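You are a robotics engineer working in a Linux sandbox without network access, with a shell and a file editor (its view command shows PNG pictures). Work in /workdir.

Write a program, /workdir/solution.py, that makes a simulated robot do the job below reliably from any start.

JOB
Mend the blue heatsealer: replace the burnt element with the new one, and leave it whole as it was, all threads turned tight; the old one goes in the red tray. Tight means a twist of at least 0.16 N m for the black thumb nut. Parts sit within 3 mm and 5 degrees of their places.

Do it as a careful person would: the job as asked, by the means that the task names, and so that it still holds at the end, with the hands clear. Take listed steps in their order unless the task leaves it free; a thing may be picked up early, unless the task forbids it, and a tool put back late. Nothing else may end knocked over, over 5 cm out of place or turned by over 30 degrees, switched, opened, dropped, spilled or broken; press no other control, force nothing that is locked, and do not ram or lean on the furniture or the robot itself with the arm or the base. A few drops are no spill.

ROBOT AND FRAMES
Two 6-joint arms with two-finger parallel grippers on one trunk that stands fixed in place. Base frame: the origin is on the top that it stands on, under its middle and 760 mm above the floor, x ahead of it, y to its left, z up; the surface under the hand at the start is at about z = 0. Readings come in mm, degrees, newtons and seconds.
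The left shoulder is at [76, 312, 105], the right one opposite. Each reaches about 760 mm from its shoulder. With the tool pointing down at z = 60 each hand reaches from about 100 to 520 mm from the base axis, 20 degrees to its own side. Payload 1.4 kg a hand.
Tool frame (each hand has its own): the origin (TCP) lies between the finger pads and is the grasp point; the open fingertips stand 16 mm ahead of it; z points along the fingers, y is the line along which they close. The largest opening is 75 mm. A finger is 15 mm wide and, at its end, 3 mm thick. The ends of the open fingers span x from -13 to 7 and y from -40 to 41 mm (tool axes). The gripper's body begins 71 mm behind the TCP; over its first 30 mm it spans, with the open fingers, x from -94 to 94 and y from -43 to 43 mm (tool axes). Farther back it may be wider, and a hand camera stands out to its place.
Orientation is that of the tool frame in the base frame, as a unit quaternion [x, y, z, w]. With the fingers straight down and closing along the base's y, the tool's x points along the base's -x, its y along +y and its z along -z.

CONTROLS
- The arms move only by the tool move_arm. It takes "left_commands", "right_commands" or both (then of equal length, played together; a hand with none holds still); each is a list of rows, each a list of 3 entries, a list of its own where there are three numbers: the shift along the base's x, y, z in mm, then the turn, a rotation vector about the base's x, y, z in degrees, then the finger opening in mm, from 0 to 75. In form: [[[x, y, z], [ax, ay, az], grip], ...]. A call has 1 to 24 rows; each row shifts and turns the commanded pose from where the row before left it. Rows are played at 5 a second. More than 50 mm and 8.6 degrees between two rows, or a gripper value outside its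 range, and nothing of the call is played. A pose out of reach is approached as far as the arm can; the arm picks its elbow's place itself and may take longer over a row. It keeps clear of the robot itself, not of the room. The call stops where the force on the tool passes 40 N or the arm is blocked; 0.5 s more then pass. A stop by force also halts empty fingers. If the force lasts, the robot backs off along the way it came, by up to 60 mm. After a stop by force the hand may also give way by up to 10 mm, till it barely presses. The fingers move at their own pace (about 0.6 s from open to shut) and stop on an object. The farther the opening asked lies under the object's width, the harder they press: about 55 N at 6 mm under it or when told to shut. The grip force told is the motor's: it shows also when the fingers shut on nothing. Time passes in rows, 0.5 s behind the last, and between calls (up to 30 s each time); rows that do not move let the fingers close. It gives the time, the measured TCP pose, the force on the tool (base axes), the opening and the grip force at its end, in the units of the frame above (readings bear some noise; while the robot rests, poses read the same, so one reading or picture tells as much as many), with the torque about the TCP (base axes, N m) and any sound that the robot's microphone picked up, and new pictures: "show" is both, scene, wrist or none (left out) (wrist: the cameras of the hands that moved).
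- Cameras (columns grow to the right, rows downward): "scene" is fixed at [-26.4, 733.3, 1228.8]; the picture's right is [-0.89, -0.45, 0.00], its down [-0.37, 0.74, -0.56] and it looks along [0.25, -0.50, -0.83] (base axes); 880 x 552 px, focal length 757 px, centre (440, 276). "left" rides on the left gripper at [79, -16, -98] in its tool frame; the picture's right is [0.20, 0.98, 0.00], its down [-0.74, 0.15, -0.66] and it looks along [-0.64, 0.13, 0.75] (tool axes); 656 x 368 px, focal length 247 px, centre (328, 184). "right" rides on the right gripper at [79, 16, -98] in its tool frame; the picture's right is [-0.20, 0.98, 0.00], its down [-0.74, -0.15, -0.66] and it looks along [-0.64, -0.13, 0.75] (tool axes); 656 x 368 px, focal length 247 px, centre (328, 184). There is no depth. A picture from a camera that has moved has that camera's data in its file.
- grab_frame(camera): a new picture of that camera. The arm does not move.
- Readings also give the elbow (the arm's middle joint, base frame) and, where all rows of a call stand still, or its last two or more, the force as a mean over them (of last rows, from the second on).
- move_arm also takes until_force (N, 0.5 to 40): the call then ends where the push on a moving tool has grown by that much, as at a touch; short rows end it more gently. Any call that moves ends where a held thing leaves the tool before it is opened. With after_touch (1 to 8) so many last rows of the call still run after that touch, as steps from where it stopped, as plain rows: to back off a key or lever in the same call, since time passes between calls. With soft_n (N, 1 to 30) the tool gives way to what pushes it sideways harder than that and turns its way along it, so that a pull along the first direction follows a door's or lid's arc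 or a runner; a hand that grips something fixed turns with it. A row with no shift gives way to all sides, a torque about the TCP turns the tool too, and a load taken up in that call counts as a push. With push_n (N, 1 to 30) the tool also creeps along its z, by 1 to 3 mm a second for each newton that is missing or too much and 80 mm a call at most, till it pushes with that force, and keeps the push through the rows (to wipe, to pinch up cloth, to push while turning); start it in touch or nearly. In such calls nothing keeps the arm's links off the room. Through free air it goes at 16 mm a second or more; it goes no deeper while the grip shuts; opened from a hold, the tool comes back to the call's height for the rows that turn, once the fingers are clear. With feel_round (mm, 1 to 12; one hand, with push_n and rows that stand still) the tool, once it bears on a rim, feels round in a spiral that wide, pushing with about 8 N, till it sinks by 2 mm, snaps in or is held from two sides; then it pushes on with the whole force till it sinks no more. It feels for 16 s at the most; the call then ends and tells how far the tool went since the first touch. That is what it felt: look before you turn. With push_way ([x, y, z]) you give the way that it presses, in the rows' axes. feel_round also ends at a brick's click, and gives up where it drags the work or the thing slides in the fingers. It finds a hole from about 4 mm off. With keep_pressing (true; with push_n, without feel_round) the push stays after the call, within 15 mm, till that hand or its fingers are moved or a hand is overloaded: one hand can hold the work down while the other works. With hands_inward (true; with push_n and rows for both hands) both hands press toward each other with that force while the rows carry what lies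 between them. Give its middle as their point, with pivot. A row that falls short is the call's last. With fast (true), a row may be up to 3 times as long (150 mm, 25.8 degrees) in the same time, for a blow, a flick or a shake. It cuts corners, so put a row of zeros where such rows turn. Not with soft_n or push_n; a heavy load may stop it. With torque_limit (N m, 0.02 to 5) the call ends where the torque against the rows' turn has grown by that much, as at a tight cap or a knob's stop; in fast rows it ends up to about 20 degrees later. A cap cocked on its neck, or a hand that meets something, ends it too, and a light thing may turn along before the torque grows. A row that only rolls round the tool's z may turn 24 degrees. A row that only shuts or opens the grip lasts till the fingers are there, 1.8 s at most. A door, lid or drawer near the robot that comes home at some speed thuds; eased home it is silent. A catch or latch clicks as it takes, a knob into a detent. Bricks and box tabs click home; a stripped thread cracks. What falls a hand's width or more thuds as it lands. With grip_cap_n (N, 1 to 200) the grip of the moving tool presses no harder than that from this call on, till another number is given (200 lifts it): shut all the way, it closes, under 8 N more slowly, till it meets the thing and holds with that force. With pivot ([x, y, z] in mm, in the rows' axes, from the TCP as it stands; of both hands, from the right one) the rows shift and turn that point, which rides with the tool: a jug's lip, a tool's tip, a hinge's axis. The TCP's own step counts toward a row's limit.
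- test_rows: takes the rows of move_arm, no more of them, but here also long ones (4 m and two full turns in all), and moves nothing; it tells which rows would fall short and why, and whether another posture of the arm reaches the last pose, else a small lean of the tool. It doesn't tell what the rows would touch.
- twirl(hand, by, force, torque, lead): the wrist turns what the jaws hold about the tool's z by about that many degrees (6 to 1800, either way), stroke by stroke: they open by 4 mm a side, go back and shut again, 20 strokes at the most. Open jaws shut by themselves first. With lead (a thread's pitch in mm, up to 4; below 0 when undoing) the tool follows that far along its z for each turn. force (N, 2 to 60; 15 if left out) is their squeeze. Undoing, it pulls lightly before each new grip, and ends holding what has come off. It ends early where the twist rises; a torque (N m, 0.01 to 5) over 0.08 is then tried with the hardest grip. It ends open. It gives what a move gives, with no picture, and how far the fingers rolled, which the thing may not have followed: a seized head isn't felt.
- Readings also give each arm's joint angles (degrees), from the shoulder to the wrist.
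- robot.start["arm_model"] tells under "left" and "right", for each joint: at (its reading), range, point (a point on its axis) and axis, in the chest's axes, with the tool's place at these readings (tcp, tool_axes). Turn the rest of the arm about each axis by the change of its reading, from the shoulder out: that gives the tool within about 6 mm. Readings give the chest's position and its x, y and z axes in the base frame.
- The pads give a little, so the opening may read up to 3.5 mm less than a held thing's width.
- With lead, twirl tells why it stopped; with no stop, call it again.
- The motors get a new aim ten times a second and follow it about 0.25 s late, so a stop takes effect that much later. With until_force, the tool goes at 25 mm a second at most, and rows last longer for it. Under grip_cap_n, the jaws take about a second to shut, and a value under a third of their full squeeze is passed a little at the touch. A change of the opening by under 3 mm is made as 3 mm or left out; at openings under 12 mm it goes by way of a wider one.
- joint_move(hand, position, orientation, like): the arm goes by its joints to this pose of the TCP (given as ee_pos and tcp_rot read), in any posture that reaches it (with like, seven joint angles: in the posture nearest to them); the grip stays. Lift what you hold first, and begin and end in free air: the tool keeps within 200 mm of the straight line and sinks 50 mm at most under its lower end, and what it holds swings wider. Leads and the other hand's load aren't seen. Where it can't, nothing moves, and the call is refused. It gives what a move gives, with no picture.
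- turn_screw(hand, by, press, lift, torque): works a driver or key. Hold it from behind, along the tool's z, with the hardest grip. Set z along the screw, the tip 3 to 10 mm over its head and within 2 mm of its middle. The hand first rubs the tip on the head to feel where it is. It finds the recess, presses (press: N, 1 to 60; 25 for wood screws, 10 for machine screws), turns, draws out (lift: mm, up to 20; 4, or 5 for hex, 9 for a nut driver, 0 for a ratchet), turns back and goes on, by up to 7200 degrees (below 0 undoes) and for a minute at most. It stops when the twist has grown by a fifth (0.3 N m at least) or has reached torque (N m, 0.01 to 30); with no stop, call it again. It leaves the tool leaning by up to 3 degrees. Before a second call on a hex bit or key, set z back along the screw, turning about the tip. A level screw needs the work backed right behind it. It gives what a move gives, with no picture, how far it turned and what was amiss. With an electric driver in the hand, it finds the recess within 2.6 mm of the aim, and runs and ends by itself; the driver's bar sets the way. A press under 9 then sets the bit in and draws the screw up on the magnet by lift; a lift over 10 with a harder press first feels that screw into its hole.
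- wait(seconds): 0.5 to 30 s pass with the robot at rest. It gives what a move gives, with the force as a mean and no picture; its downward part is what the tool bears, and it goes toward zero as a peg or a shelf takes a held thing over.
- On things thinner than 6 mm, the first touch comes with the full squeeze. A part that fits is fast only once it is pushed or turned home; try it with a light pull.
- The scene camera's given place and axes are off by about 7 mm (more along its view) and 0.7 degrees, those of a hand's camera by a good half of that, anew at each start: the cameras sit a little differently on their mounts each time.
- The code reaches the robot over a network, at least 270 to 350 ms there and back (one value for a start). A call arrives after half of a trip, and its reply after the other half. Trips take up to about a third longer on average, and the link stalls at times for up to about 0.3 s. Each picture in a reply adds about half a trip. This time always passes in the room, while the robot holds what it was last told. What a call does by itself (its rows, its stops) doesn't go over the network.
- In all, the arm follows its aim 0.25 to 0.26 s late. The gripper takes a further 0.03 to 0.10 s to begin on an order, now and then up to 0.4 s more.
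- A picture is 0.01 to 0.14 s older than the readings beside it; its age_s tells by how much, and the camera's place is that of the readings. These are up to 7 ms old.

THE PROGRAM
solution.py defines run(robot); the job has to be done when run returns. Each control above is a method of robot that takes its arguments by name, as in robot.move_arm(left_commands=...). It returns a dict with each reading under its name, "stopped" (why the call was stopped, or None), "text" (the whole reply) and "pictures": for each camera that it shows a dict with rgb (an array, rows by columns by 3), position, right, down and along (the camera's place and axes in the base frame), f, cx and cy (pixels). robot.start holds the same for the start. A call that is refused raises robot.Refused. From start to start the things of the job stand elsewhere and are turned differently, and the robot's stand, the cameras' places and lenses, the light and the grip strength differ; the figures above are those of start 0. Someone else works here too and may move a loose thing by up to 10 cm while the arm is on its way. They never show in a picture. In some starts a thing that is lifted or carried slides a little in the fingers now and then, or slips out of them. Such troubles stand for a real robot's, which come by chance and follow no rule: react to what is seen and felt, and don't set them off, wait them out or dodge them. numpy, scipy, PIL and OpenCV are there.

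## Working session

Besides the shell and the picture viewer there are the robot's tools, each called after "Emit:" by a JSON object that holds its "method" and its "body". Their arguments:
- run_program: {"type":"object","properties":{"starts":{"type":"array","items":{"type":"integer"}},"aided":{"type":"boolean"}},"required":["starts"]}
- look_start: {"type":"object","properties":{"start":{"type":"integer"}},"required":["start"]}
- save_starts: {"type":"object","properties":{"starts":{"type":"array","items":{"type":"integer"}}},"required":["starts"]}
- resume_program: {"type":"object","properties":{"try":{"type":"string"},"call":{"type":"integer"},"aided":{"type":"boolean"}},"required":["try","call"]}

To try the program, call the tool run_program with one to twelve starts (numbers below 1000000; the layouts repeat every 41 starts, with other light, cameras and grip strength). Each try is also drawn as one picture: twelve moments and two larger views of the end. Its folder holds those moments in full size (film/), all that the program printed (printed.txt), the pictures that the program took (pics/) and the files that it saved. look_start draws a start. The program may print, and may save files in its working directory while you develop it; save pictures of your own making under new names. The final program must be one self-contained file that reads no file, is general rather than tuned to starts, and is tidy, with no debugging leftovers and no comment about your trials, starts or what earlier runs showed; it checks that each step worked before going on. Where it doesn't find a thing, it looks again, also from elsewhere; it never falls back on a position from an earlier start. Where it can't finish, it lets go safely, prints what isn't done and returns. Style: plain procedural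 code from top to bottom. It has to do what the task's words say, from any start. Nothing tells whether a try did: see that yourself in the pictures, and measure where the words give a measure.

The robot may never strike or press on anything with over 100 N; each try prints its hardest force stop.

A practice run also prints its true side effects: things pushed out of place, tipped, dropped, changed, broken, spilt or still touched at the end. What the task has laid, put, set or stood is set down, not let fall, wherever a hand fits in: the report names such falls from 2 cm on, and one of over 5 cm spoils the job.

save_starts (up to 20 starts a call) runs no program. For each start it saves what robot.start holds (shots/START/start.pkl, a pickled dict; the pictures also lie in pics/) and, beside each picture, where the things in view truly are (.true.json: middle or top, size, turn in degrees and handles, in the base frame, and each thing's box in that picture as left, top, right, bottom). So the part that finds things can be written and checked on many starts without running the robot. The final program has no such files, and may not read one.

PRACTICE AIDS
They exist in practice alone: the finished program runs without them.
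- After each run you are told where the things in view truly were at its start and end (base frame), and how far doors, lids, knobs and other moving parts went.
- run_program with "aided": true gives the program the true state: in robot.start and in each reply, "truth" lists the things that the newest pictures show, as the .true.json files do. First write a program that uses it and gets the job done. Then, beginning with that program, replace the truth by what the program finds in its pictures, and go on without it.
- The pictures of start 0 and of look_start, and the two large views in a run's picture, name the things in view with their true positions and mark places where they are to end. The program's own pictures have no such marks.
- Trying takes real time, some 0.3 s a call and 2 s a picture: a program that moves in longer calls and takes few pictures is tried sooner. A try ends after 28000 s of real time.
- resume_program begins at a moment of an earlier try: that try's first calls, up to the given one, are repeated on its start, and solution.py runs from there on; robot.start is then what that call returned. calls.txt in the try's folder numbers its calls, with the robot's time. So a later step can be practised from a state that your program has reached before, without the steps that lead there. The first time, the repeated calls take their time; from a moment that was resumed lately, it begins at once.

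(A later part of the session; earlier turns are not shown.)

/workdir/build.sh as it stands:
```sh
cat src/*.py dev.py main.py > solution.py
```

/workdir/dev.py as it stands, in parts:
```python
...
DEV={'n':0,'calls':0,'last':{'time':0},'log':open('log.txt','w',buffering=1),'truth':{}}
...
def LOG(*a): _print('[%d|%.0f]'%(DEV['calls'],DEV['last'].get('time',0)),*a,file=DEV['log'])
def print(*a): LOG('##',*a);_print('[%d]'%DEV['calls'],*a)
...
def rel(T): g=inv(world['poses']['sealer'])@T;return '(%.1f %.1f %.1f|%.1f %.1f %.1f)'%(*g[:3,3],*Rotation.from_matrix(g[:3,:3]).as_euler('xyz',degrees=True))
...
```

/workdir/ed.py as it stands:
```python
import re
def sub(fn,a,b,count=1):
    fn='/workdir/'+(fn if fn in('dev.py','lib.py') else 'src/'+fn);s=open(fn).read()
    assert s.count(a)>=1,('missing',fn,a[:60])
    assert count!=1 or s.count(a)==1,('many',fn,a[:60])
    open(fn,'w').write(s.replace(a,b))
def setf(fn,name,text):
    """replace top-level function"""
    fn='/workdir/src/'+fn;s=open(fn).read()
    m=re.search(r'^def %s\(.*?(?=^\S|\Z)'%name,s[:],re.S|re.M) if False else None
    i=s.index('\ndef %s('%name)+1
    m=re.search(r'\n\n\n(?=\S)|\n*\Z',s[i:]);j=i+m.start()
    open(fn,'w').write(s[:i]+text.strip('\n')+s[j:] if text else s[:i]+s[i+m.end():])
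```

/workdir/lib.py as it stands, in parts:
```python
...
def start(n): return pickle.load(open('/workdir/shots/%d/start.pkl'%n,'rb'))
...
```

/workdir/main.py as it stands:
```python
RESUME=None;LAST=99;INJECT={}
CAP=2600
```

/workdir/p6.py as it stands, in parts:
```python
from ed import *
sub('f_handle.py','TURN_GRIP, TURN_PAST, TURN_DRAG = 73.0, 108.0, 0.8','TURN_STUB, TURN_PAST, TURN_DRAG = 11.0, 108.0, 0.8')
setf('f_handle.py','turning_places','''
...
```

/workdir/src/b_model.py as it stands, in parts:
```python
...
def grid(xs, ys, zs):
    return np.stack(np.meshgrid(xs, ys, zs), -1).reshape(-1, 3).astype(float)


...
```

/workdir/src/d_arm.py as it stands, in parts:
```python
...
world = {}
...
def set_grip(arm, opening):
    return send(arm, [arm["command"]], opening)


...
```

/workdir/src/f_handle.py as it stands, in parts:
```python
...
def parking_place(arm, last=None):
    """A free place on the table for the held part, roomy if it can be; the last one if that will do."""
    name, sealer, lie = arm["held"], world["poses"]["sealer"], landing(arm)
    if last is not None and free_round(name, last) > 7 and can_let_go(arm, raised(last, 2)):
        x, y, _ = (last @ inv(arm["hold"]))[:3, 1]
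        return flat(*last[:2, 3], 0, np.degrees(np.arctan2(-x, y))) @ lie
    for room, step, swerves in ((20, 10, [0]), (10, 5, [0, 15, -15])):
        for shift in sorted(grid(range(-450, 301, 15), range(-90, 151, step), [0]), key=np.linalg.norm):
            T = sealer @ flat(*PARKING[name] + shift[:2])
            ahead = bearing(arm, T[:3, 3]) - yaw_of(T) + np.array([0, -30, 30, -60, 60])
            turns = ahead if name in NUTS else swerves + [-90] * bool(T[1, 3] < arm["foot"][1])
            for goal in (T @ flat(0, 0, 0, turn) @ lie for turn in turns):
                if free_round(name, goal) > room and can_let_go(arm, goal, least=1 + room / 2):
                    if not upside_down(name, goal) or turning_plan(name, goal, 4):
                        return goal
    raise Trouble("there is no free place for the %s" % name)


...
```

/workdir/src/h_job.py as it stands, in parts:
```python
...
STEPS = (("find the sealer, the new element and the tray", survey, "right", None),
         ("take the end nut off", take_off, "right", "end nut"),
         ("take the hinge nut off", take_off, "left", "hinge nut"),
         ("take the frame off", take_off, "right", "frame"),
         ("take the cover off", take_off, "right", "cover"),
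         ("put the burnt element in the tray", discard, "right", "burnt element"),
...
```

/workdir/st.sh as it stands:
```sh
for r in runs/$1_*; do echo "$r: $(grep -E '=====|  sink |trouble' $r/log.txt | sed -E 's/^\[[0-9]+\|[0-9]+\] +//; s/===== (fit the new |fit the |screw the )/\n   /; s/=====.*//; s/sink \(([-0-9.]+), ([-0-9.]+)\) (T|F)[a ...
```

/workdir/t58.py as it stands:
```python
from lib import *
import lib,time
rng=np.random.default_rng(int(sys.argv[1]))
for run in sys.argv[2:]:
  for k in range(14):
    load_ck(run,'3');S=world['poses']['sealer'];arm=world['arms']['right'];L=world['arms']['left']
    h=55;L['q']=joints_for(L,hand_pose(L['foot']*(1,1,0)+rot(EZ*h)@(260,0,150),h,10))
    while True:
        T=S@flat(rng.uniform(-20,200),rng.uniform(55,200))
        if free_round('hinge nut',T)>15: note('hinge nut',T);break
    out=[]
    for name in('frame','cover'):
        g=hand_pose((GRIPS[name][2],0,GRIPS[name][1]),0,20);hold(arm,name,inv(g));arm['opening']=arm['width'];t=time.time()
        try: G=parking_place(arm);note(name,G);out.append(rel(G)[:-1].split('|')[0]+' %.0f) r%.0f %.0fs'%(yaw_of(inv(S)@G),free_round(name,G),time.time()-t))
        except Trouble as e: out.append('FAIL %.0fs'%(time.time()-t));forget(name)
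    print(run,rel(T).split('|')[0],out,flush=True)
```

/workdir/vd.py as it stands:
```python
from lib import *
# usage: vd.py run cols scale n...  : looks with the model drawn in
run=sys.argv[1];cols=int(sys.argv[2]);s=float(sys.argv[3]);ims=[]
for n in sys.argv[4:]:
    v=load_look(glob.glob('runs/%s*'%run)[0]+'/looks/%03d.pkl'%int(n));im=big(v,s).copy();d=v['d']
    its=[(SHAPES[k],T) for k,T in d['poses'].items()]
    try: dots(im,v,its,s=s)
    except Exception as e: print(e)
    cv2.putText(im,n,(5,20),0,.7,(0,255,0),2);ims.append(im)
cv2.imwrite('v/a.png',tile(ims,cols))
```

```bash
cd /workdir && python - <<'EOF'
from ed import *
sub('f_handle.py','''    for room, step, swerves in ((20, 10, [0]), (10, 5, [0, 15, -15])):
        for shift in sorted(grid(range(-450, 301, 15), range(-90, 151, step), [0]), key=np.linalg.norm):''','''    for room, far, step, swerves in ((20, 300, 10, [0]), (10, 480, 5, [0, 15, -15])):
        for shift in sorted(grid(range(-far, 301, 15), range(-90, 151, step), [0]), key=np.linalg.norm):''')
EOF
(python t58.py 1 045_start211 045_start213 > o1.txt & python t58.py 2 024_start22 037_start35 033_start13 > o2.txt; wait); cat o1.txt o2.txt | grep -vE "r[23][0-9] 0s'\]"; ls runs | grep -E "start(18|27|36|22|29)$"
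```

```text
045_start211 (11.7 192.6 0.0 ['(95.0 128.0 0.0 0) r28 0s', '(130.0 185.0 0.0 0) r13 3s']
045_start211 (145.1 95.7 0.0 ['(95.0 168.0 0.0 0) r26 0s', '(25.0 100.0 0.0 0) r11 1s']
045_start211 (99.1 95.1 0.0 ['(95.0 168.0 0.0 0) r26 0s', '(-20.0 95.0 0.0 0) r12 2s']
045_start211 (15.3 195.6 0.0 ['(95.0 138.0 0.0 0) r21 0s', '(40.0 80.0 0.0 0) r14 1s']
045_start213 (117.2 167.6 0.0 ['(95.0 108.0 0.0 -0) r23 0s', '(25.0 190.0 0.0 15) r11 2s']
045_start213 (114.9 188.0 0.0 ['(95.0 128.0 0.0 -0) r24 0s', '(10.0 210.0 0.0 15) r14 3s']
045_start213 (121.1 178.6 0.0 ['(95.0 118.0 0.0 -0) r24 0s', '(10.0 195.0 0.0 -15) r12 2s']
045_start213 (92.4 164.2 0.0 ['(95.0 98.0 0.0 -0) r30 0s', '(25.0 195.0 0.0 15) r13 2s']
045_start213 (130.3 169.1 0.0 ['(95.0 108.0 0.0 -0) r25 0s', '(10.0 185.0 0.0 -15) r12 2s']
045_start213 (122.1 159.4 0.0 ['(95.0 98.0 0.0 -0) r25 0s', '(10.0 175.0 0.0 -15) r12 2s']
024_start22 (37.6 98.3 0.0 ['(95.0 168.0 0.0 -0) r33 0s', '(-80.0 240.0 0.0 -0) r28 1s']
024_start22 (103.7 76.8 0.0 ['(95.0 168.0 0.0 -0) r36 0s', '(-80.0 240.0 0.0 -0) r28 1s']
024_start22 (66.2 82.2 0.0 ['(95.0 168.0 0.0 -0) r36 0s', '(-80.0 240.0 0.0 -0) r28 1s']
024_start22 (56.1 129.1 0.0 ['(5.0 198.0 0.0 -0) r21 0s', '(40.0 85.0 0.0 -0) r12 2s']
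033_start13 (112.8 71.3 0.0 ['(95.0 168.0 0.0 -0) r28 0s', '(-5.0 95.0 0.0 -0) r13 2s']
033_start13 (115.8 128.4 0.0 ['(35.0 198.0 0.0 -0) r20 0s', '(40.0 100.0 0.0 -15) r12 2s']
018_start18
018_start22
021_start18
021_start22
022_start22
023_start22
024_start22
024_start27
024_start29
024_start36
025_start22
028_start22
029_start22
032_start22
```

```bash
cd /workdir && echo "RESUME=('045_start211',4);LAST=99;INJECT={}" > main.py; echo "CAP=2600" >> main.py; sh build.sh; sh st.sh 045; grep -h "TRUTH moved" runs/045*/log.txt | grep -v "moved element"
```

```text
runs/045_start205:  element T7 T8 T10 cover T5 T8 T4 frame T7 T6 T8 end nut on T6 T4 hinge nut on T8 T4 
runs/045_start206:  element T5 T8 T8 cover T10 T7 T3 frame T6 T7 T13 end nut on T9 T3 hinge nut on T8 T4 
runs/045_start207:  element T10 T6 T6 cover T7 T6 T4 frame T10 T10 T10 end nut on T10 T1 hinge nut on T6 T4 
runs/045_start208:  element T7 T7 T6 cover T9 T8 T4 frame T10 T10 T10 end nut on T6 T2 hinge nut on T5 T2 
runs/045_start209:  element T6 T6 T9 cover T10 T9 T2 frame T8 T10 T9 end nut on T5 T2 hinge nut on T7 T3 
runs/045_start210:  element T6 T6 T6 cover T10 T8 T4 frame T10 T7 T8 end nut on T9 T3 hinge nut on T6 T4 
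runs/045_start211:  !! the hinge nut slipped out of the fingers !! there is no free place for the cover !! there is no free place for the cover !! there is no free place for the cover !! there is no free place for the cover !! there is no free place for the cover !! there is no free place for the cover !! there is no free place for the cover !! there is no free place for the cover !! there is no free place for the cover !! there is no free place for the cover !! there is no free place for the cover !! there is no free place for the cover !! there is no free place for the cover !! there is no free place for the cover !! there is no free place for the cover 
runs/045_start212:  element T4 T9 T8 cover T8 T10 T2 frame T7 T6 T15 end nut on T5 T2 hinge nut on T7 T4 
runs/045_start213:  element T7 T5 T7 cover T7 T9 T2 frame T6 T8 T9 end nut on T9 T4 hinge nut on T5 T2 
runs/045_start214:  !! the hinge nut slipped out of the fingers element !! the new element slipped out of the fingers T8 T4 T5 cover T20 T9 T2 frame T7 T8 T13 end nut on T6 T3 hinge nut on T4 T3 
runs/045_start215:  element T9 T7 T10 cover T6 T6 T4 frame T9 T6 T11 end nut on T4 T3 hinge nut on T6 T4 
runs/045_start216:  element T4 T7 T9 cover T5 T9 T3 frame !! the frame slipped out of the fingers T9 T7 T12 end nut on T6 T4 hinge nut on T9 T4 
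[237|492]    TRUTH moved red tray [440.0, -270.0, 11.0] [441.0, -273.0, 11.0] 0.0
[246|508]    TRUTH moved red tray [440.0, -270.0, 11.0] [440.0, -275.0, 11.0] 1.0
```

Emit:
{"method": "resume_program", "body": {"try": "045_start211", "call": 174, "aided": true}}

```text
start 211: the program ran to its end; ended at 1107 s after 422 calls; force stops 0; side effects: none; picture: runs/046_start211/film.png
truly, at the start (base frame, mm): element middle [210.0, -130.0, 18.0], turned -90.0 degrees; brown element cover middle [350.0, 38.0, 65.0], turned -90.0 degrees; clamp frame middle [350.0, 38.0, 68.0], turned -90.0 degrees; black thumb nut middle [350.0, 152.0, 73.0], turned -90.0 degrees; black thumb nut middle [350.0, -76.0, 73.0], turned -90.0 degrees; burnt element middle [350.0, 38.0, 64.0], turned -90.0 degrees; scrap tray top [390.0, -270.0, 4.0], turned 0.0 degrees; blue heatsealer middle [344.0, 154.0, 167.0], turned -90.0 degrees; red tray middle [390.0, -270.0, 11.0], turned 0.0 degrees; leaflet middle [554.0, 16.0, 133.0], turned -91.0 degrees; bead basin middle [726.0, 406.0, 36.0], turned -84.0 degrees
truly, at the end (base frame, mm): element middle [351.0, 38.0, 64.0], turned -90.0 degrees; brown element cover middle [351.0, 38.0, 65.0], turned -90.0 degrees; clamp frame middle [351.0, 38.0, 68.0], turned -90.0 degrees; black thumb nut middle [350.0, 152.0, 73.0], turned -152.0 degrees; black thumb nut middle [351.0, -76.0, 73.0], turned -41.0 degrees; burnt element middle [390.0, -271.0, 8.0], turned 180.0 degrees; scrap tray top [390.0, -270.0, 4.0], turned 0.0 degrees; red tray middle [390.0, -270.0, 11.0], turned 0.0 degrees; filled white mailer middle [377.0, 841.0, 23.0], turned 90.0 degrees; blue heatsealer middle [344.0, 153.0, 167.0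], turned -90.0 degrees
[477] the end nut is tight at a reading of 0.38 N m
[594] the hinge nut is tight at a reading of 0.36 N m
[596] ALL DONE
```

```bash
cd /workdir && cat >> dev.py <<'EOF'
_drive=drive;DROPS=0
def drive(arm,stops,pace=35.0,free=True,**k):
    if DROPS and pace==16 and arm['held']:
        if 'rng' not in DEV:
            DEV['rng']=np.random.default_rng(int(world['robot'].start['pictures']['scene']['rgb'].sum())%100000)
            DEV['drops']=set(DEV['rng'].choice(np.arange(1,11),DROPS,replace=False).tolist());LOG('INJECT steps',DEV['drops'])
        if DEV.get('step') in DEV['drops']:
            DEV['drops'].remove(DEV['step'])
            n=max(1,int(DEV['rng'].uniform(0.05,1)*len(stops)));_drive(arm,stops[:n],pace,free)
            name,grip=arm['held'],arm['grip'];print('INJECT drop',name,'%d/%d'%(n,len(stops)),rel(world['poses'][name]))
            arm['held']=None;set_grip(arm,arm['width']+5);arm['held']=name;set_grip(arm,grip);set_grip(arm,grip)
            LOG('INJECT still held');return
    return _drive(arm,stops,pace,free,**k)
_persist2=persist
def persist(step,arm,name):
    DEV['step']=[k for k,s in enumerate(STEPS) if s[1] is step and s[3]==name][0]
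    return _persist2(step,arm,name)
EOF
printf 'RESUME=None;LAST=99;INJECT={}\nCAP=3000;DROPS=4\n' > main.py; sh build.sh
```

```text
(no output)
```

Emit:
{"method": "run_program", "body": {"starts": [218,221,223,227,229,230,232,234], "aided": true}}

```text
start 218: the program ran to its end; ended at 1327 s after 687 calls; force stops 0; side effects: none; picture: runs/047_start218/film.png
truly, at the start (base frame, mm): element middle [210.0, -130.0, 18.0], turned -90.0 degrees; brown element cover middle [350.0, 38.0, 65.0], turned -90.0 degrees; clamp frame middle [350.0, 38.0, 68.0], turned -90.0 degrees; black thumb nut middle [350.0, 152.0, 73.0], turned -90.0 degrees; black thumb nut middle [350.0, -76.0, 73.0], turned -90.0 degrees; burnt element middle [350.0, 38.0, 64.0], turned -90.0 degrees; scrap tray top [390.0, -270.0, 4.0], turned 0.0 degrees; blue heatsealer middle [344.0, 154.0, 167.0], turned -90.0 degrees; red tray middle [390.0, -270.0, 11.0], turned 0.0 degrees; leaflet middle [687.0, -6.0, 133.0], turned -100.0 degrees; bead basin middle [726.0, 406.0, 36.0], turned -84.0 degrees; bag of mixed beads middle [726.0, 406.0, 20.0], turned 90.0 degrees; bag of mixed beads middle [737.0, 424.0, 55.0], turned 140.0 degrees
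truly, at the end (base frame, mm): element middle [351.0, 38.0, 64.0], turned -90.0 degrees; brown element cover middle [351.0, 39.0, 65.0], turned -90.0 degrees; clamp frame middle [351.0, 38.0, 68.0], turned -90.0 degrees; black thumb nut middle [350.0, 152.0, 73.0], turned -81.0 degrees; black thumb nut middle [350.0, -76.0, 73.0], turned -46.0 degrees; burnt element middle [393.0, -272.0, 8.0], turned 180.0 degrees; scrap tray top [390.0, -271.0, 4.0], turned 0.0 degrees; red tray middle [390.0, -271.0, 11.0], turned 0.0 degrees; filled white mailer middle [377.0, 841.0, 23.0], turned 90.0 degrees; blue heatsealer middle [344.0, 153.0, 167.0], turned -90.0 degrees
[194] INJECT drop cover 11/12 (35.4 92.6 11.0|-0.1 0.3 0.1)
[196] trouble: the cover slipped out of the fingers
[267] INJECT drop new element 7/23 (-124.3 103.8 20.6|0.6 0.6 0.5)
[269] trouble: the new element slipped out of the fingers
[395] INJECT drop frame 8/20 (56.1 107.3 27.1|0.7 1.4 0.3)
[397] trouble: the frame slipped out of the fingers
[551] the end nut is tight at a reading of 0.40 N m
[564] INJECT drop hinge nut 12/25 (113.4 73.4 40.3|-0.0 -0.4 -128.5)
[566] trouble: the hinge nut slipped out of the fingers
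[685] the hinge nut is tight at a reading of 0.35 N m
[687] ALL DONE

start 221: the program ran to its end; ended at 1047 s after 445 calls; force stops 0; side effects: clamp frame is still touched; picture: runs/047_start221/film.png
truly, at the start (base frame, mm): element middle [210.0, -130.0, 18.0], turned -90.0 degrees; brown element cover middle [350.0, 38.0, 65.0], turned -90.0 degrees; clamp frame middle [350.0, 38.0, 68.0], turned -90.0 degrees; black thumb nut middle [350.0, 152.0, 73.0], turned -90.0 degrees; black thumb nut middle [350.0, -76.0, 73.0], turned -90.0 degrees; burnt element middle [350.0, 38.0, 64.0], turned -90.0 degrees; scrap tray top [390.0, -270.0, 4.0], turned 0.0 degrees; red tray middle [390.0, -270.0, 11.0], turned 0.0 degrees; blue heatsealer middle [344.0, 154.0, 167.0], turned -90.0 degrees; leaflet middle [620.0, 21.0, 133.0], turned -105.0 degrees; bead basin middle [726.0, 406.0, 36.0], turned -84.0 degrees; bag of mixed beads middle [726.0, 406.0, 20.0], turned 90.0 degrees; bag of mixed beads middle [737.0, 424.0, 55.0], turned 140.0 degrees
truly, at the end (base frame, mm): element middle [350.0, 37.0, 64.0], turned -90.0 degrees; brown element cover middle [350.0, 38.0, 65.0], turned -90.0 degrees; clamp frame middle [247.0, 39.0, 14.0], turned -91.0 degrees; black thumb nut middle [254.0, 226.0, 8.0], turned -98.0 degrees; black thumb nut middle [324.0, -161.0, 8.0], turned 9.0 degrees; burnt element middle [390.0, -271.0, 8.0], turned 180.0 degrees; scrap tray top [390.0, -270.0, 4.0], turned 0.0 degrees; blue heatsealer middle [344.0, 153.0, 167.0], turned -90.0 degrees; red tray middle [390.0, -270.0, 11.0], turned 0.0 degrees; leaflet middle [620.0, 21.0, 133.0], turned -105.0 degrees; filled white mailer middle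 [377.0, 841.0, 23.0], turned 90.0 degrees
[67] INJECT drop end nut 20/27 (-197.9 24.7 11.6|-0.1 -0.1 -36.0)
[69] trouble: the end nut slipped out of the fingers
[155] trouble: the frame slipped out of the fingers
[191] INJECT drop cover 7/12 (21.9 54.9 69.8|0.3 0.0 0.2)
[193] trouble: the cover slipped out of the fingers
[296] INJECT drop cover 10/12 (7.0 18.1 81.8|0.1 0.3 -0.0)
[298] trouble: the cover slipped out of the fingers
[351] INJECT drop frame 17/20 (13.3 25.9 110.0|0.2 0.7 -0.2)
[353] trouble: the frame slipped out of the fingers
[367] trouble: the frame has to be gripped anew
[367] trouble: there is no free place for the frame
[379] trouble: the frame has to be gripped anew
[379] trouble: there is no free place for the frame
[394] trouble: the frame has to be gripped anew
[394] trouble: there is no free place for the frame
[406] trouble: the frame has to be gripped anew
[406] trouble: there is no free place for the frame
[421] trouble: the frame has to be gripped anew
[421] trouble: there is no free place for the frame
[433] trouble: the frame has to be gripped anew
[433] trouble: there is no free place for the frame
[445] trouble: the frame has to be gripped anew
[445] NOT DONE 8

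start 223: the program ran to its end; ended at 1277 s after 642 calls; force stops 0; side effects: none; picture: runs/047_start223/film.png
truly, at the start (base frame, mm): element middle [210.0, -180.0, 18.0], turned -90.0 degrees; brown element cover middle [350.0, -12.0, 65.0], turned -90.0 degrees; clamp frame middle [350.0, -12.0, 68.0], turned -90.0 degrees; black thumb nut middle [350.0, 102.0, 73.0], turned -90.0 degrees; black thumb nut middle [350.0, -126.0, 73.0], turned -90.0 degrees; burnt element middle [350.0, -12.0, 64.0], turned -90.0 degrees; scrap tray top [390.0, -320.0, 4.0], turned 0.0 degrees; red tray middle [390.0, -320.0, 11.0], turned 0.0 degrees; blue heatsealer middle [344.0, 104.0, 167.0], turned -90.0 degrees; leaflet middle [644.0, -76.0, 133.0], turned -94.0 degrees; bead basin middle [726.0, 356.0, 36.0], turned -84.0 degrees; bag of mixed beads middle [726.0, 356.0, 20.0], turned 90.0 degrees; bag of mixed beads middle [737.0, 374.0, 55.0], turned 140.0 degrees
truly, at the end (base frame, mm): element middle [351.0, -13.0, 64.0], turned -90.0 degrees; brown element cover middle [351.0, -12.0, 65.0], turned -90.0 degrees; clamp frame middle [350.0, -13.0, 68.0], turned -90.0 degrees; black thumb nut middle [350.0, 102.0, 73.0], turned 70.0 degrees; black thumb nut middle [351.0, -126.0, 73.0], turned -32.0 degrees; burnt element middle [390.0, -321.0, 8.0], turned -180.0 degrees; scrap tray top [390.0, -322.0, 4.0], turned 0.0 degrees; red tray middle [390.0, -322.0, 11.0], turned 0.0 degrees; filled white mailer middle [377.0, 791.0, 23.0], turned 90.0 degrees
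[133] INJECT drop hinge nut 35/36 (182.8 95.8 12.4|0.2 -0.2 -178.9)
[135] trouble: the hinge nut slipped out of the fingers
[183] INJECT drop frame 22/24 (83.5 165.8 8.3|0.6 1.0 -0.1)
[322] INJECT drop frame 10/20 (47.7 87.2 64.0|0.0 0.4 -0.4)
[324] trouble: the frame slipped out of the fingers
[491] the end nut is tight at a reading of 0.35 N m
[504] trouble: the hinge nut has to be gripped anew
[505] INJECT drop hinge nut 9/15 (184.7 101.8 23.8|0.2 -51.8 175.3)
[507] trouble: the hinge nut slipped out of the fingers
[640] the hinge nut is tight at a reading of 0.36 N m
[642] ALL DONE

start 227: the program ran to its end; ended at 561 s after 280 calls; force stops 0; side effects: element cover is still touched; picture: runs/047_start227/film.png
truly, at the start (base frame, mm): element middle [210.0, -80.0, 18.0], turned -90.0 degrees; brown element cover middle [350.0, 88.0, 65.0], turned -90.0 degrees; clamp frame middle [350.0, 88.0, 68.0], turned -90.0 degrees; black thumb nut middle [350.0, 202.0, 73.0], turned -90.0 degrees; black thumb nut middle [350.0, -26.0, 73.0], turned -90.0 degrees; burnt element middle [350.0, 88.0, 64.0], turned -90.0 degrees; scrap tray top [390.0, -220.0, 4.0], turned 0.0 degrees; red tray middle [390.0, -220.0, 11.0], turned 0.0 degrees; blue heatsealer middle [344.0, 204.0, 167.0], turned -90.0 degrees; bead basin middle [726.0, 456.0, 36.0], turned -84.0 degrees; bag of mixed beads middle [726.0, 456.0, 20.0], turned 90.0 degrees; leaflet middle [681.0, 31.0, 133.0], turned -89.0 degrees; bag of mixed beads middle [737.0, 474.0, 55.0], turned 140.0 degrees
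truly, at the end (base frame, mm): element middle [210.0, -80.0, 18.0], turned -90.0 degrees; brown element cover middle [208.0, 120.0, 5.0], turned -107.0 degrees; clamp frame middle [169.0, 188.0, 6.0], turned -96.0 degrees; black thumb nut middle [254.0, 275.0, 8.0], turned -83.0 degrees; black thumb nut middle [339.0, -102.0, 8.0], turned 58.0 degrees; burnt element middle [350.0, 88.0, 64.0], turned -90.0 degrees; scrap tray top [390.0, -220.0, 4.0], turned 0.0 degrees; blue heatsealer middle [344.0, 203.0, 167.0], turned -90.0 degrees; red tray middle [390.0, -220.0, 11.0], turned 0.0 degrees; filled white mailer middle [377.0, 891.0, 23.0], turned 90.0 degrees
[187] INJECT drop cover 6/12 (17.2 47.5 67.3|0.8 0.6 0.4)
[189] trouble: the cover slipped out of the fingers
[204] trouble: the fingers missed the cover
[214] trouble: the fingers missed the cover
[230] trouble: the fingers missed the cover
[244] trouble: the fingers missed the cover
[253] trouble: the fingers missed the cover
[262] trouble: the fingers missed the cover
[280] trouble: the fingers missed the cover
[280] NOT DONE 4

start 229: the program ran to its end; ended at 1450 s after 818 calls; force stops 0; side effects: none; picture: runs/047_start229/film.png
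truly, at the start (base frame, mm): element middle [260.0, -80.0, 18.0], turned -90.0 degrees; brown element cover middle [400.0, 88.0, 65.0], turned -90.0 degrees; clamp frame middle [400.0, 88.0, 68.0], turned -90.0 degrees; black thumb nut middle [400.0, 202.0, 73.0], turned -90.0 degrees; black thumb nut middle [400.0, -26.0, 73.0], turned -90.0 degrees; burnt element middle [400.0, 88.0, 64.0], turned -90.0 degrees; scrap tray top [440.0, -220.0, 4.0], turned 0.0 degrees; blue heatsealer middle [394.0, 204.0, 167.0], turned -90.0 degrees; red tray middle [440.0, -220.0, 11.0], turned 0.0 degrees; leaflet middle [649.0, 60.0, 133.0], turned -97.0 degrees
truly, at the end (base frame, mm): element middle [401.0, 87.0, 64.0], turned -90.0 degrees; brown element cover middle [401.0, 88.0, 65.0], turned -90.0 degrees; clamp frame middle [401.0, 88.0, 68.0], turned 90.0 degrees; black thumb nut middle [400.0, 202.0, 73.0], turned -58.0 degrees; black thumb nut middle [401.0, -26.0, 73.0], turned -138.0 degrees; burnt element middle [442.0, -215.0, 8.0], turned 179.0 degrees; scrap tray top [441.0, -214.0, 4.0], turned -1.0 degrees; red tray middle [441.0, -214.0, 11.0], turned -1.0 degrees; blue heatsealer middle [394.0, 203.0, 167.0], turned -90.0 degrees; filled white mailer middle [427.0, 891.0, 23.0], turned 90.0 degrees
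[195] INJECT drop frame 6/20 (23.2 45.8 108.6|0.8 0.8 0.3)
[197] trouble: the frame slipped out of the fingers
[241] INJECT drop cover 9/13 (27.3 66.8 72.4|-0.2 -0.2 0.3)
[243] trouble: the cover slipped out of the fingers
[285] INJECT drop burnt element 44/47 (-289.3 -29.1 87.2|0.3 0.0 -84.1)
[287] trouble: the burnt element slipped out of the fingers
[385] INJECT drop cover 11/12 (3.5 7.9 83.7|-0.2 -0.1 -0.1)
[387] trouble: the cover slipped out of the fingers
[716] the end nut is tight at a reading of 0.41 N m
[817] the hinge nut is tight at a reading of 0.39 N m
[818] ALL DONE

start 230: the program ran to its end; ended at 508 s after 239 calls; force stops 0; side effects: none; picture: runs/047_start230/film.png
truly, at the start (base frame, mm): element middle [260.0, -80.0, 18.0], turned -90.0 degrees; brown element cover middle [400.0, 88.0, 65.0], turned -90.0 degrees; clamp frame middle [400.0, 88.0, 68.0], turned -90.0 degrees; black thumb nut middle [400.0, 202.0, 73.0], turned -90.0 degrees; black thumb nut middle [400.0, -26.0, 73.0], turned -90.0 degrees; burnt element middle [400.0, 88.0, 64.0], turned -90.0 degrees; scrap tray top [440.0, -220.0, 4.0], turned 0.0 degrees; blue heatsealer middle [394.0, 204.0, 167.0], turned -90.0 degrees; red tray middle [440.0, -220.0, 11.0], turned 0.0 degrees; leaflet middle [723.0, 34.0, 133.0], turned -86.0 degrees
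truly, at the end (base frame, mm): element middle [260.0, -80.0, 18.0], turned -90.0 degrees; brown element cover middle [403.0, 89.0, 71.0], turned -90.0 degrees; clamp frame middle [203.0, 138.0, 6.0], turned -90.0 degrees; black thumb nut middle [297.0, 274.0, 8.0], turned -87.0 degrees; black thumb nut middle [390.0, -102.0, 8.0], turned -44.0 degrees; burnt element middle [400.0, 88.0, 64.0], turned -90.0 degrees; scrap tray top [440.0, -220.0, 4.0], turned 0.0 degrees; blue heatsealer middle [394.0, 203.0, 167.0], turned -90.0 degrees; red tray middle [440.0, -220.0, 11.0], turned 0.0 degrees; leaflet middle [723.0, 34.0, 133.0], turned -86.0 degrees; filled white mailer middle [427.0, 891.0, 23.0], turned 90.0 degrees
[185] INJECT drop frame 5/20 (17.8 34.6 115.5|-0.3 0.3 -0.1)
[187] trouble: the frame slipped out of the fingers
[230] INJECT drop cover 1/12 (1.3 -0.8 87.4|-0.2 -0.3 0.6)
[232] trouble: the cover slipped out of the fingers
[233] trouble: the right hand cannot reach where it has to
[234] trouble: the right hand cannot reach where it has to
[235] trouble: the right hand cannot reach where it has to
[236] trouble: the right hand cannot reach where it has to
[237] trouble: the right hand cannot reach where it has to
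[238] trouble: the right hand cannot reach where it has to
[239] trouble: the right hand cannot reach where it has to
[239] NOT DONE 4

start 232: the program ran to its end; ended at 1282 s after 661 calls; force stops 0; side effects: none; picture: runs/047_start232/film.png
truly, at the start (base frame, mm): element middle [210.0, -180.0, 18.0], turned -90.0 degrees; brown element cover middle [350.0, -12.0, 65.0], turned -90.0 degrees; clamp frame middle [350.0, -12.0, 68.0], turned -90.0 degrees; black thumb nut middle [350.0, 102.0, 73.0], turned -90.0 degrees; black thumb nut middle [350.0, -126.0, 73.0], turned -90.0 degrees; burnt element middle [350.0, -12.0, 64.0], turned -90.0 degrees; scrap tray top [390.0, -320.0, 4.0], turned 0.0 degrees; red tray middle [390.0, -320.0, 11.0], turned 0.0 degrees; blue heatsealer middle [344.0, 104.0, 167.0], turned -90.0 degrees; leaflet middle [672.0, -44.0, 133.0], turned -91.0 degrees; bead basin middle [726.0, 356.0, 36.0], turned -84.0 degrees; bag of mixed beads middle [726.0, 356.0, 20.0], turned 90.0 degrees; bag of mixed beads middle [737.0, 374.0, 55.0], turned 140.0 degrees
truly, at the end (base frame, mm): element middle [350.0, -12.0, 64.0], turned -90.0 degrees; brown element cover middle [351.0, -12.0, 65.0], turned -90.0 degrees; clamp frame middle [350.0, -13.0, 68.0], turned -90.0 degrees; black thumb nut middle [350.0, 102.0, 73.0], turned -96.0 degrees; black thumb nut middle [350.0, -126.0, 73.0], turned -78.0 degrees; burnt element middle [391.0, -320.0, 8.0], turned -180.0 degrees; scrap tray top [390.0, -320.0, 4.0], turned 0.0 degrees; red tray middle [390.0, -320.0, 11.0], turned 0.0 degrees; filled white mailer middle [377.0, 791.0, 23.0], turned 90.0 degrees
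[164] INJECT drop frame 15/20 (67.2 124.0 27.9|0.2 0.9 -0.2)
[166] trouble: the frame slipped out of the fingers
[236] INJECT drop new element 20/22 (-17.0 14.3 90.8|0.2 0.0 0.0)
[238] trouble: the new element slipped out of the fingers
[398] INJECT drop end nut 4/11 (-167.1 5.1 58.6|0.2 -0.5 -67.6)
[400] trouble: the end nut slipped out of the fingers
[524] the end nut is tight at a reading of 0.38 N m
[538] INJECT drop hinge nut 13/27 (151.4 94.9 22.2|0.2 0.2 -131.6)
[540] trouble: the hinge nut slipped out of the fingers
[659] the hinge nut is tight at a reading of 0.37 N m
[661] ALL DONE

start 234: the program ran to its end; ended at 1897 s after 503 calls; force stops 0; side effects: none; picture: runs/047_start234/film.png
truly, at the start (base frame, mm): element middle [210.0, -80.0, 18.0], turned -90.0 degrees; brown element cover middle [350.0, 88.0, 65.0], turned -90.0 degrees; clamp frame middle [350.0, 88.0, 68.0], turned -90.0 degrees; black thumb nut middle [350.0, 202.0, 73.0], turned -90.0 degrees; black thumb nut middle [350.0, -26.0, 73.0], turned -90.0 degrees; burnt element middle [350.0, 88.0, 64.0], turned -90.0 degrees; scrap tray top [390.0, -220.0, 4.0], turned 0.0 degrees; red tray middle [390.0, -220.0, 11.0], turned 0.0 degrees; blue heatsealer middle [344.0, 204.0, 167.0], turned -90.0 degrees; leaflet middle [664.0, 61.0, 133.0], turned -92.0 degrees; bead basin middle [726.0, 456.0, 36.0], turned -84.0 degrees; bag of mixed beads middle [726.0, 456.0, 20.0], turned 90.0 degrees; bag of mixed beads middle [737.0, 474.0, 55.0], turned 140.0 degrees
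truly, at the end (base frame, mm): element middle [210.0, -80.0, 18.0], turned -90.0 degrees; brown element cover middle [350.0, 88.0, 65.0], turned -90.0 degrees; clamp frame middle [292.0, 102.0, 25.0], turned -93.0 degrees; black thumb nut middle [277.0, 199.0, 8.0], turned -31.0 degrees; black thumb nut middle [363.0, -110.0, 8.0], turned 25.0 degrees; burnt element middle [350.0, 88.0, 64.0], turned -90.0 degrees; scrap tray top [390.0, -220.0, 4.0], turned 0.0 degrees; red tray middle [390.0, -220.0, 11.0], turned 0.0 degrees; blue heatsealer middle [344.0, 203.0, 167.0], turned -90.0 degrees; filled white mailer middle [377.0, 891.0, 23.0], turned 90.0 degrees
[67] INJECT drop end nut 18/27 (-198.2 -12.9 10.8|0.1 0.1 -19.7)
[69] trouble: the end nut slipped out of the fingers
[144] INJECT drop hinge nut 17/34 (109.7 73.1 36.7|-0.2 0.2 -94.5)
[146] trouble: the hinge nut slipped out of the fingers
[165] INJECT drop frame 4/20 (13.5 25.2 104.8|0.3 1.2 -0.2)
[167] trouble: the frame slipped out of the fingers
[217] trouble: the frame is nowhere to be seen
[265] trouble: the frame is nowhere to be seen
[315] trouble: the frame is nowhere to be seen
[363] trouble: the frame is nowhere to be seen
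[409] trouble: the frame is nowhere to be seen
[457] trouble: the frame is nowhere to be seen
[503] trouble: the frame is nowhere to be seen
[503] NOT DONE 3
```

```bash
cd /workdir && cat > lg.sh <<'EOF'
# lg.sh run from to : log lines between call numbers
awk -v a=$2 -v b=$3 '{n=substr($1,2); sub(/\|.*/,"",n); if(n+0>=a && n+0<=b) print}' runs/$1*/log.txt | grep -vE "creep|swing " | sed -E 's/ sealer sp [0-9.]+ \[[^]]*\]//; s/\{[0-9]+s cpu\}//' | cut -c1-${4:-190}
EOF
sh lg.sh 047_start221 351 380; echo; sh lg.sh 047_start227 187 216; echo; sh lg.sh 047_start230 228 235
```

```text
[351|716] ## INJECT drop frame 17/20 (13.3 25.9 110.0|0.2 0.7 -0.2)
[353|718] ## trouble: the frame slipped out of the fingers
[355|721]   look 83 0.85 n434
[355|721]     SEARCH frame (9.9 101.1 11.9|-179.8 0.1 -0.9) [([248.0, 51.0, 8.0], -91.0, 178)] 
[357|729]   look 84 0.92 n358
[357|729]     SEARCH frame (11.3 101.7 13.2|-179.7 -0.4 179.2) [([248.0, 51.0, 8.0], -91.0, 178)] 
[357|729]   grip frame x -50 pitch 160 at (11.3 101.7 13.2|179.7 0.4 -0.8)
[359|741]   look 85 0.78 n188
[359|741]     side frame (13.1 101.7 13.6|179.8 1.3 -1.3)
[359|741]     check frame True 0.91 n248 (13.1 101.7 13.6|179.8 1.4 -1.3) [([248.0, 51.0, 8.0], -91.0, 178)]
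[361|744]   look 86 0.84 n125
[361|744]     check frame True 0.84 n249 (13.1 101.9 13.5|180.0 1.5 -1.4) [([248.0, 51.0, 8.0], -91.0, 178)]
[367|751]   look 87 0.85 n87
[367|751]     held frame 0.90 n233 (10.5 102.7 19.6|179.9 1.9 -1.3) slid [-0.7  0.3 -0.9 -0.5 -1.5 -0.3] [([247.0, 49.0, 14.0], -91.0, 178)]
[367|751]   took frame opening 47.3 {8 calls}
[367|751] ## trouble: the frame has to be gripped anew
[367|751] ## trouble: there is no free place for the frame
[371|787]   look 88 0.81 n178
[371|787]     check frame True 0.89 n246 (11.6 101.7 13.2|179.7 1.4 -1.2) [([248.0, 49.0, 8.0], -91.0, 178)]
[371|787]   released {3 calls}
[371|787]   grip frame x -50 pitch 160 at (11.6 101.7 13.2|179.7 1.4 -1.2)
[373|791]   look 89 0.78 n183
[373|791]     side frame (11.9 101.8 13.5|179.8 1.4 -1.2)
[373|791]     check frame True 0.90 n249 (11.9 101.8 13.5|179.8 1.4 -1.2) [([248.0, 49.0, 8.0], -91.0, 178)]
[375|794]   look 90 0.81 n117
[375|794]     check frame True 0.83 n245 (11.1 101.9 13.3|179.8 1.5 -1.2) [([248.0, 49.0, 8.0], -91.0, 178)]
[379|800]   look 91 0.84 n84
[379|800]     held frame 0.91 n243 (11.3 102.0 18.7|-179.9 2.1 -1.3) slid [ 1.4  0.6 -1.4 -0.4 -1.3  0.1] [([248.0, 48.0, 13.0], -91.0, 178)]
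[379|800]   took frame opening 47.3 {6 calls}
[379|800] ## trouble: the frame has to be gripped anew
[379|800] ## trouble: there is no free place for the frame

[187|418] ## INJECT drop cover 6/12 (17.2 47.5 67.3|0.8 0.6 0.4)
[189|421] ## trouble: the cover slipped out of the fingers
[193|427]   look 33 0.89 n456
[193|427]     SEARCH cover (21.9 112.8 9.8|-179.5 -0.1 168.0) [([237.0, 110.0, 5.0], -102.0, 180)] 
[195|435]   look 34 0.93 n279
[195|435]     SEARCH cover (22.7 113.4 8.1|-177.5 -0.4 -11.9) [([237.0, 110.0, 5.0], -102.0, 180)] 
[195|435]   grip cover x 30 pitch 160 at (22.7 113.4 8.1|-177.5 -0.4 -11.9)
[195|435]   plan 4
[197|444]   look 35 0.86 n154
[197|444]     side cover (22.5 113.7 9.7|-177.8 -1.0 -12.3)
[197|444]     check cover True 0.78 n72 (21.5 113.7 10.8|-177.9 -0.6 -12.0) [([237.0, 110.0, 5.0], -102.0, 180)]
[197|444]   grip cover x -45 pitch 156 at (21.5 113.7 10.8|-177.9 -0.6 -12.0)
[199|448]   look 36 0.84 n165
[199|448]     side cover (21.8 113.0 10.2|-179.2 0.0 -12.0)
[199|448]     check cover True 0.96 n151 (21.9 113.0 10.1|-179.8 0.0 -12.0) [([237.0, 110.0, 5.0], -102.0, 180)]
[201|451]   look 37 0.88 n98
[201|451]     check cover True 0.99 n152 (22.2 113.1 10.2|-179.9 0.1 -11.9) [([237.0, 110.0, 5.0], -102.0, 180)]
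[204|455] ## trouble: the fingers missed the cover
[206|458]   grip cover x -45 pitch 156 at (22.2 113.1 10.2|-179.9 0.1 -11.9)
[208|461]   look 38 0.85 n163
[208|461]     side cover (23.1 117.4 10.4|-180.0 0.2 -14.6)
[208|461]     check cover True 0.93 n149 (23.1 117.4 10.4|179.9 0.2 -14.7) [([233.0, 112.0, 5.0], -105.0, 180)]
[210|464]   look 39 0.90 n98
[210|464]     check cover True 1.00 n146 (23.6 117.3 10.5|-179.9 0.2 -14.6) [([233.0, 112.0, 5.0], -105.0, 180)]
[214|470] ## trouble: the fingers missed the cover
[216|473]   grip cover x -45 pitch 156 at (23.6 117.3 10.5|-179.9 0.2 -14.6)

[229|495]   look 38 0.81 n128
[229|495]     held cover 0.88 n88 (0.7 -1.0 81.4|-0.1 -0.1 0.4) slid [ 0.1 -0.3 -0.9  0.3  0.   0.2] [([401.0, 88.0, 87.0], -90.0, 0)]
[229|495]   took cover opening 16.5 {9 calls}
[230|497] ## INJECT drop cover 1/12 (1.3 -0.8 87.4|-0.2 -0.3 0.6)
[232|500] ## trouble: the cover slipped out of the fingers
[233|501] ## trouble: the right hand cannot reach where it has to
[234|502] ## trouble: the right hand cannot reach where it has to
[235|503] ## trouble: the right hand cannot reach where it has to
```

```bash
cd /workdir && for r in runs/0[1234]*; do [ -f $r/log.txt ] && grep -qE "INJECT" $r/log.txt && continue; awk -v r=$r '/left the tool/{s=$0; sub(/.*<stopped /,"",s); sub(/: the held.*/,"",s); f=1; next} /held [a-z]/{h=$0; sub(/.*held /,"",h); sub(/ 0\.[0-9]+ n[0-9]+/,"",h); sub(/ slid.*/,"",h)} f&&/(SEARCH|check)/&&!/None/&&!/False/{x=$0; sub(/.*(SEARCH|check) /,"",x); sub(/\{.*/,"",x); print substr(r,6),s,"|",h,"->",x; f=0}' $r/log.txt 2>/dev/null; done | cut -c1-230 | awk '!s[$1]++ || 1' | head -60
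```

```text
018_start18 in row 4 (right hand) | end nut (-113.5 -1.4 90.5|-0.5 0.4 32.0) -> end nut (-195.7 25.1 0.6|0.1 0.0 -29.7) [([350.0, 102.0, 73.0], -90.0, 0), ([326.0, -208.0, 8.0], -2.0, 0)]
018_start22 in row 5 (right hand) | new element (-169.7 183.1 15.7|-0.1 -0.4 -0.2) -> [1922|2502] == checkpoint end call 1922 look 255
021_start1 in row 15 (left hand) | hinge nut (115.2 -2.3 87.5|-0.3 -0.1 -41.5) -> hinge nut (133.5 94.4 -0.5|-0.0 0.0 -15.6) [([305.0, 172.0, 8.0], 0.0, 0), ([390.0, -152.0, 8.0], -20.0, 0)]
021_start3 in row 1 (left hand) | hinge nut (205.2 100.1 8.5|0.5 -0.2 -164.4) -> hinge nut (139.9 112.0 -0.4|0.2 -0.0 26.6) [([288.0, 178.0, 8.0], -154.0, 0), ([400.0, -76.0, 73.0], -132.0, 0)]
021_start5 in row 17 (left hand) | hinge nut (114.3 -2.7 88.6|-0.4 0.3 -44.5) -> hinge nut (178.7 112.6 -0.3|-0.1 0.0 -103.3) [([286.0, 217.0, 8.0], -172.0, 0), ([390.0, -152.0, 8.0], -114.0, 0)]
021_start5 in row 4 (right hand) | frame (93.0 178.7 3.7|0.3 0.8 0.1) -> frame (90.5 179.2 0.4|0.1 0.1 0.0) [([221.0, 129.0, 6.0], -90.0, 0)] 
021_start7 in row 3 (right hand) | new element (-168.1 186.5 21.2|0.2 -0.4 0.1) -> new element (-165.8 183.0 1.2|-7.6 -1.1 0.8) [([217.0, -128.0, 4.0], -90.0, 0)] 
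024_start32 [152|352]    <head pan, tilt: [-16.4, 62.4] | stopped in row 24 (left hand) | hinge nut (114.6 -0.3 89.8|0.3 -0.1 -44.0) -> hinge nut (152.5 144.4 -0.1|-0.1 -0.2 101.3) [([256.0, 191.0, 8.0], -121.0, 0), ([389.0, -152.
030_start4 in row 14 (right hand) | end nut (-113.8 -1.1 87.1|-0.4 0.1 38.4) -> end nut (-154.5 24.3 -0.0|-0.2 0.1 -97.7) [([400.0, 202.0, 73.0], -90.0, 0), ([375.0, -67.0, 8.0], 143.0, 0)]
031_start4 in row 13 (right hand) | end nut (-114.7 -1.4 88.7|-0.3 0.0 38.5) -> end nut (-169.1 20.6 1.2|-0.1 0.0 142.5) [([400.0, 202.0, 73.0], -90.0, 0), ([380.0, -81.0, 8.0], -67.0, 0)] 
033_start17 in row 5 (right hand) | end nut (-114.4 -0.8 87.0|-0.3 0.1 33.3) -> end nut (-191.2 6.1 0.2|-0.3 -0.1 -117.0) [([400.0, 152.0, 73.0], -90.0, 0), ([394.0, -153.0, 8.0], -19.0, 0)] 
033_start17 in row 1 (right hand) | hinge nut (184.5 95.1 11.4|-0.1 0.1 -168.0) -> frame (-0.4 -0.5 61.4|0.1 0.2 179.9) [([400.0, 37.0, 68.0], -90.0, 0)] 
037_start134 in row 9 (right hand) | cover (0.5 -1.1 78.0|0.3 0.1 0.0) -> cover (2.3 90.1 16.8|-46.0 -3.3 175.2) [([308.0, 65.0, 5.0], -92.0, 180)] 
037_start38 in row 13 (right hand) | frame (94.3 169.5 4.3|0.4 0.7 0.4) -> frame (51.4 95.0 -0.1|-0.2 -0.1 -179.3) [([305.0, 89.0, 6.0], -89.0, 0)] 
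038_start134 in row 5 (right hand) | cover (-139.1 200.6 17.3|179.9 -0.2 -0.6) -> cover (-157.4 217.6 10.8|179.4 -0.2 175.4) [([183.0, -119.0, 5.0], 86.0, 180)] 
045_start211 in row 4 (left hand) | hinge nut (113.9 0.7 88.0|0.3 0.1 -44.8) -> hinge nut (125.0 83.2 0.4|-0.0 0.0 143.7) [([267.0, 163.0, 8.0], -144.0, 0), ([341.0, -152.0, 8.0], -10.0, 0)] 
045_start214 in row 14 (left hand) | hinge nut (114.5 0.2 89.4|-0.1 0.1 -40.3) -> hinge nut (175.3 120.7 0.2|-0.0 0.1 -84.6) [([231.0, 114.0, 8.0], -70.0, 0), ([340.0, -252.0, 8.0], -7.0, 0)] 
045_start214 in row 9 (right hand) | new element (-168.5 139.8 22.9|-0.1 -0.1 0.3) -> new element (-125.5 99.4 7.3|-179.8 -0.3 -0.3) [([246.0, -187.0, 9.0], -88.0, 3)] 
045_start216 in row 11 (right hand) | frame (93.7 169.0 3.7|0.1 0.6 0.1) -> frame (69.8 130.8 -0.1|0.5 0.1 1.8) [([269.0, 108.0, 6.0], -88.0, 0)] 
```

```bash
cd /workdir && python vd.py 047_start227 2 1.5 33 36 37 38; sed -n 200,206p runs/047_start227/calls.txt | cut -c1-330
```

```text
200 449.6 s move_arm
201 450.6 s move_arm
202 452.6 s move_arm
203 453.7 s move_arm
204 455.0 s move_arm
205 456.2 s move_arm
206 457.9 s move_arm
```

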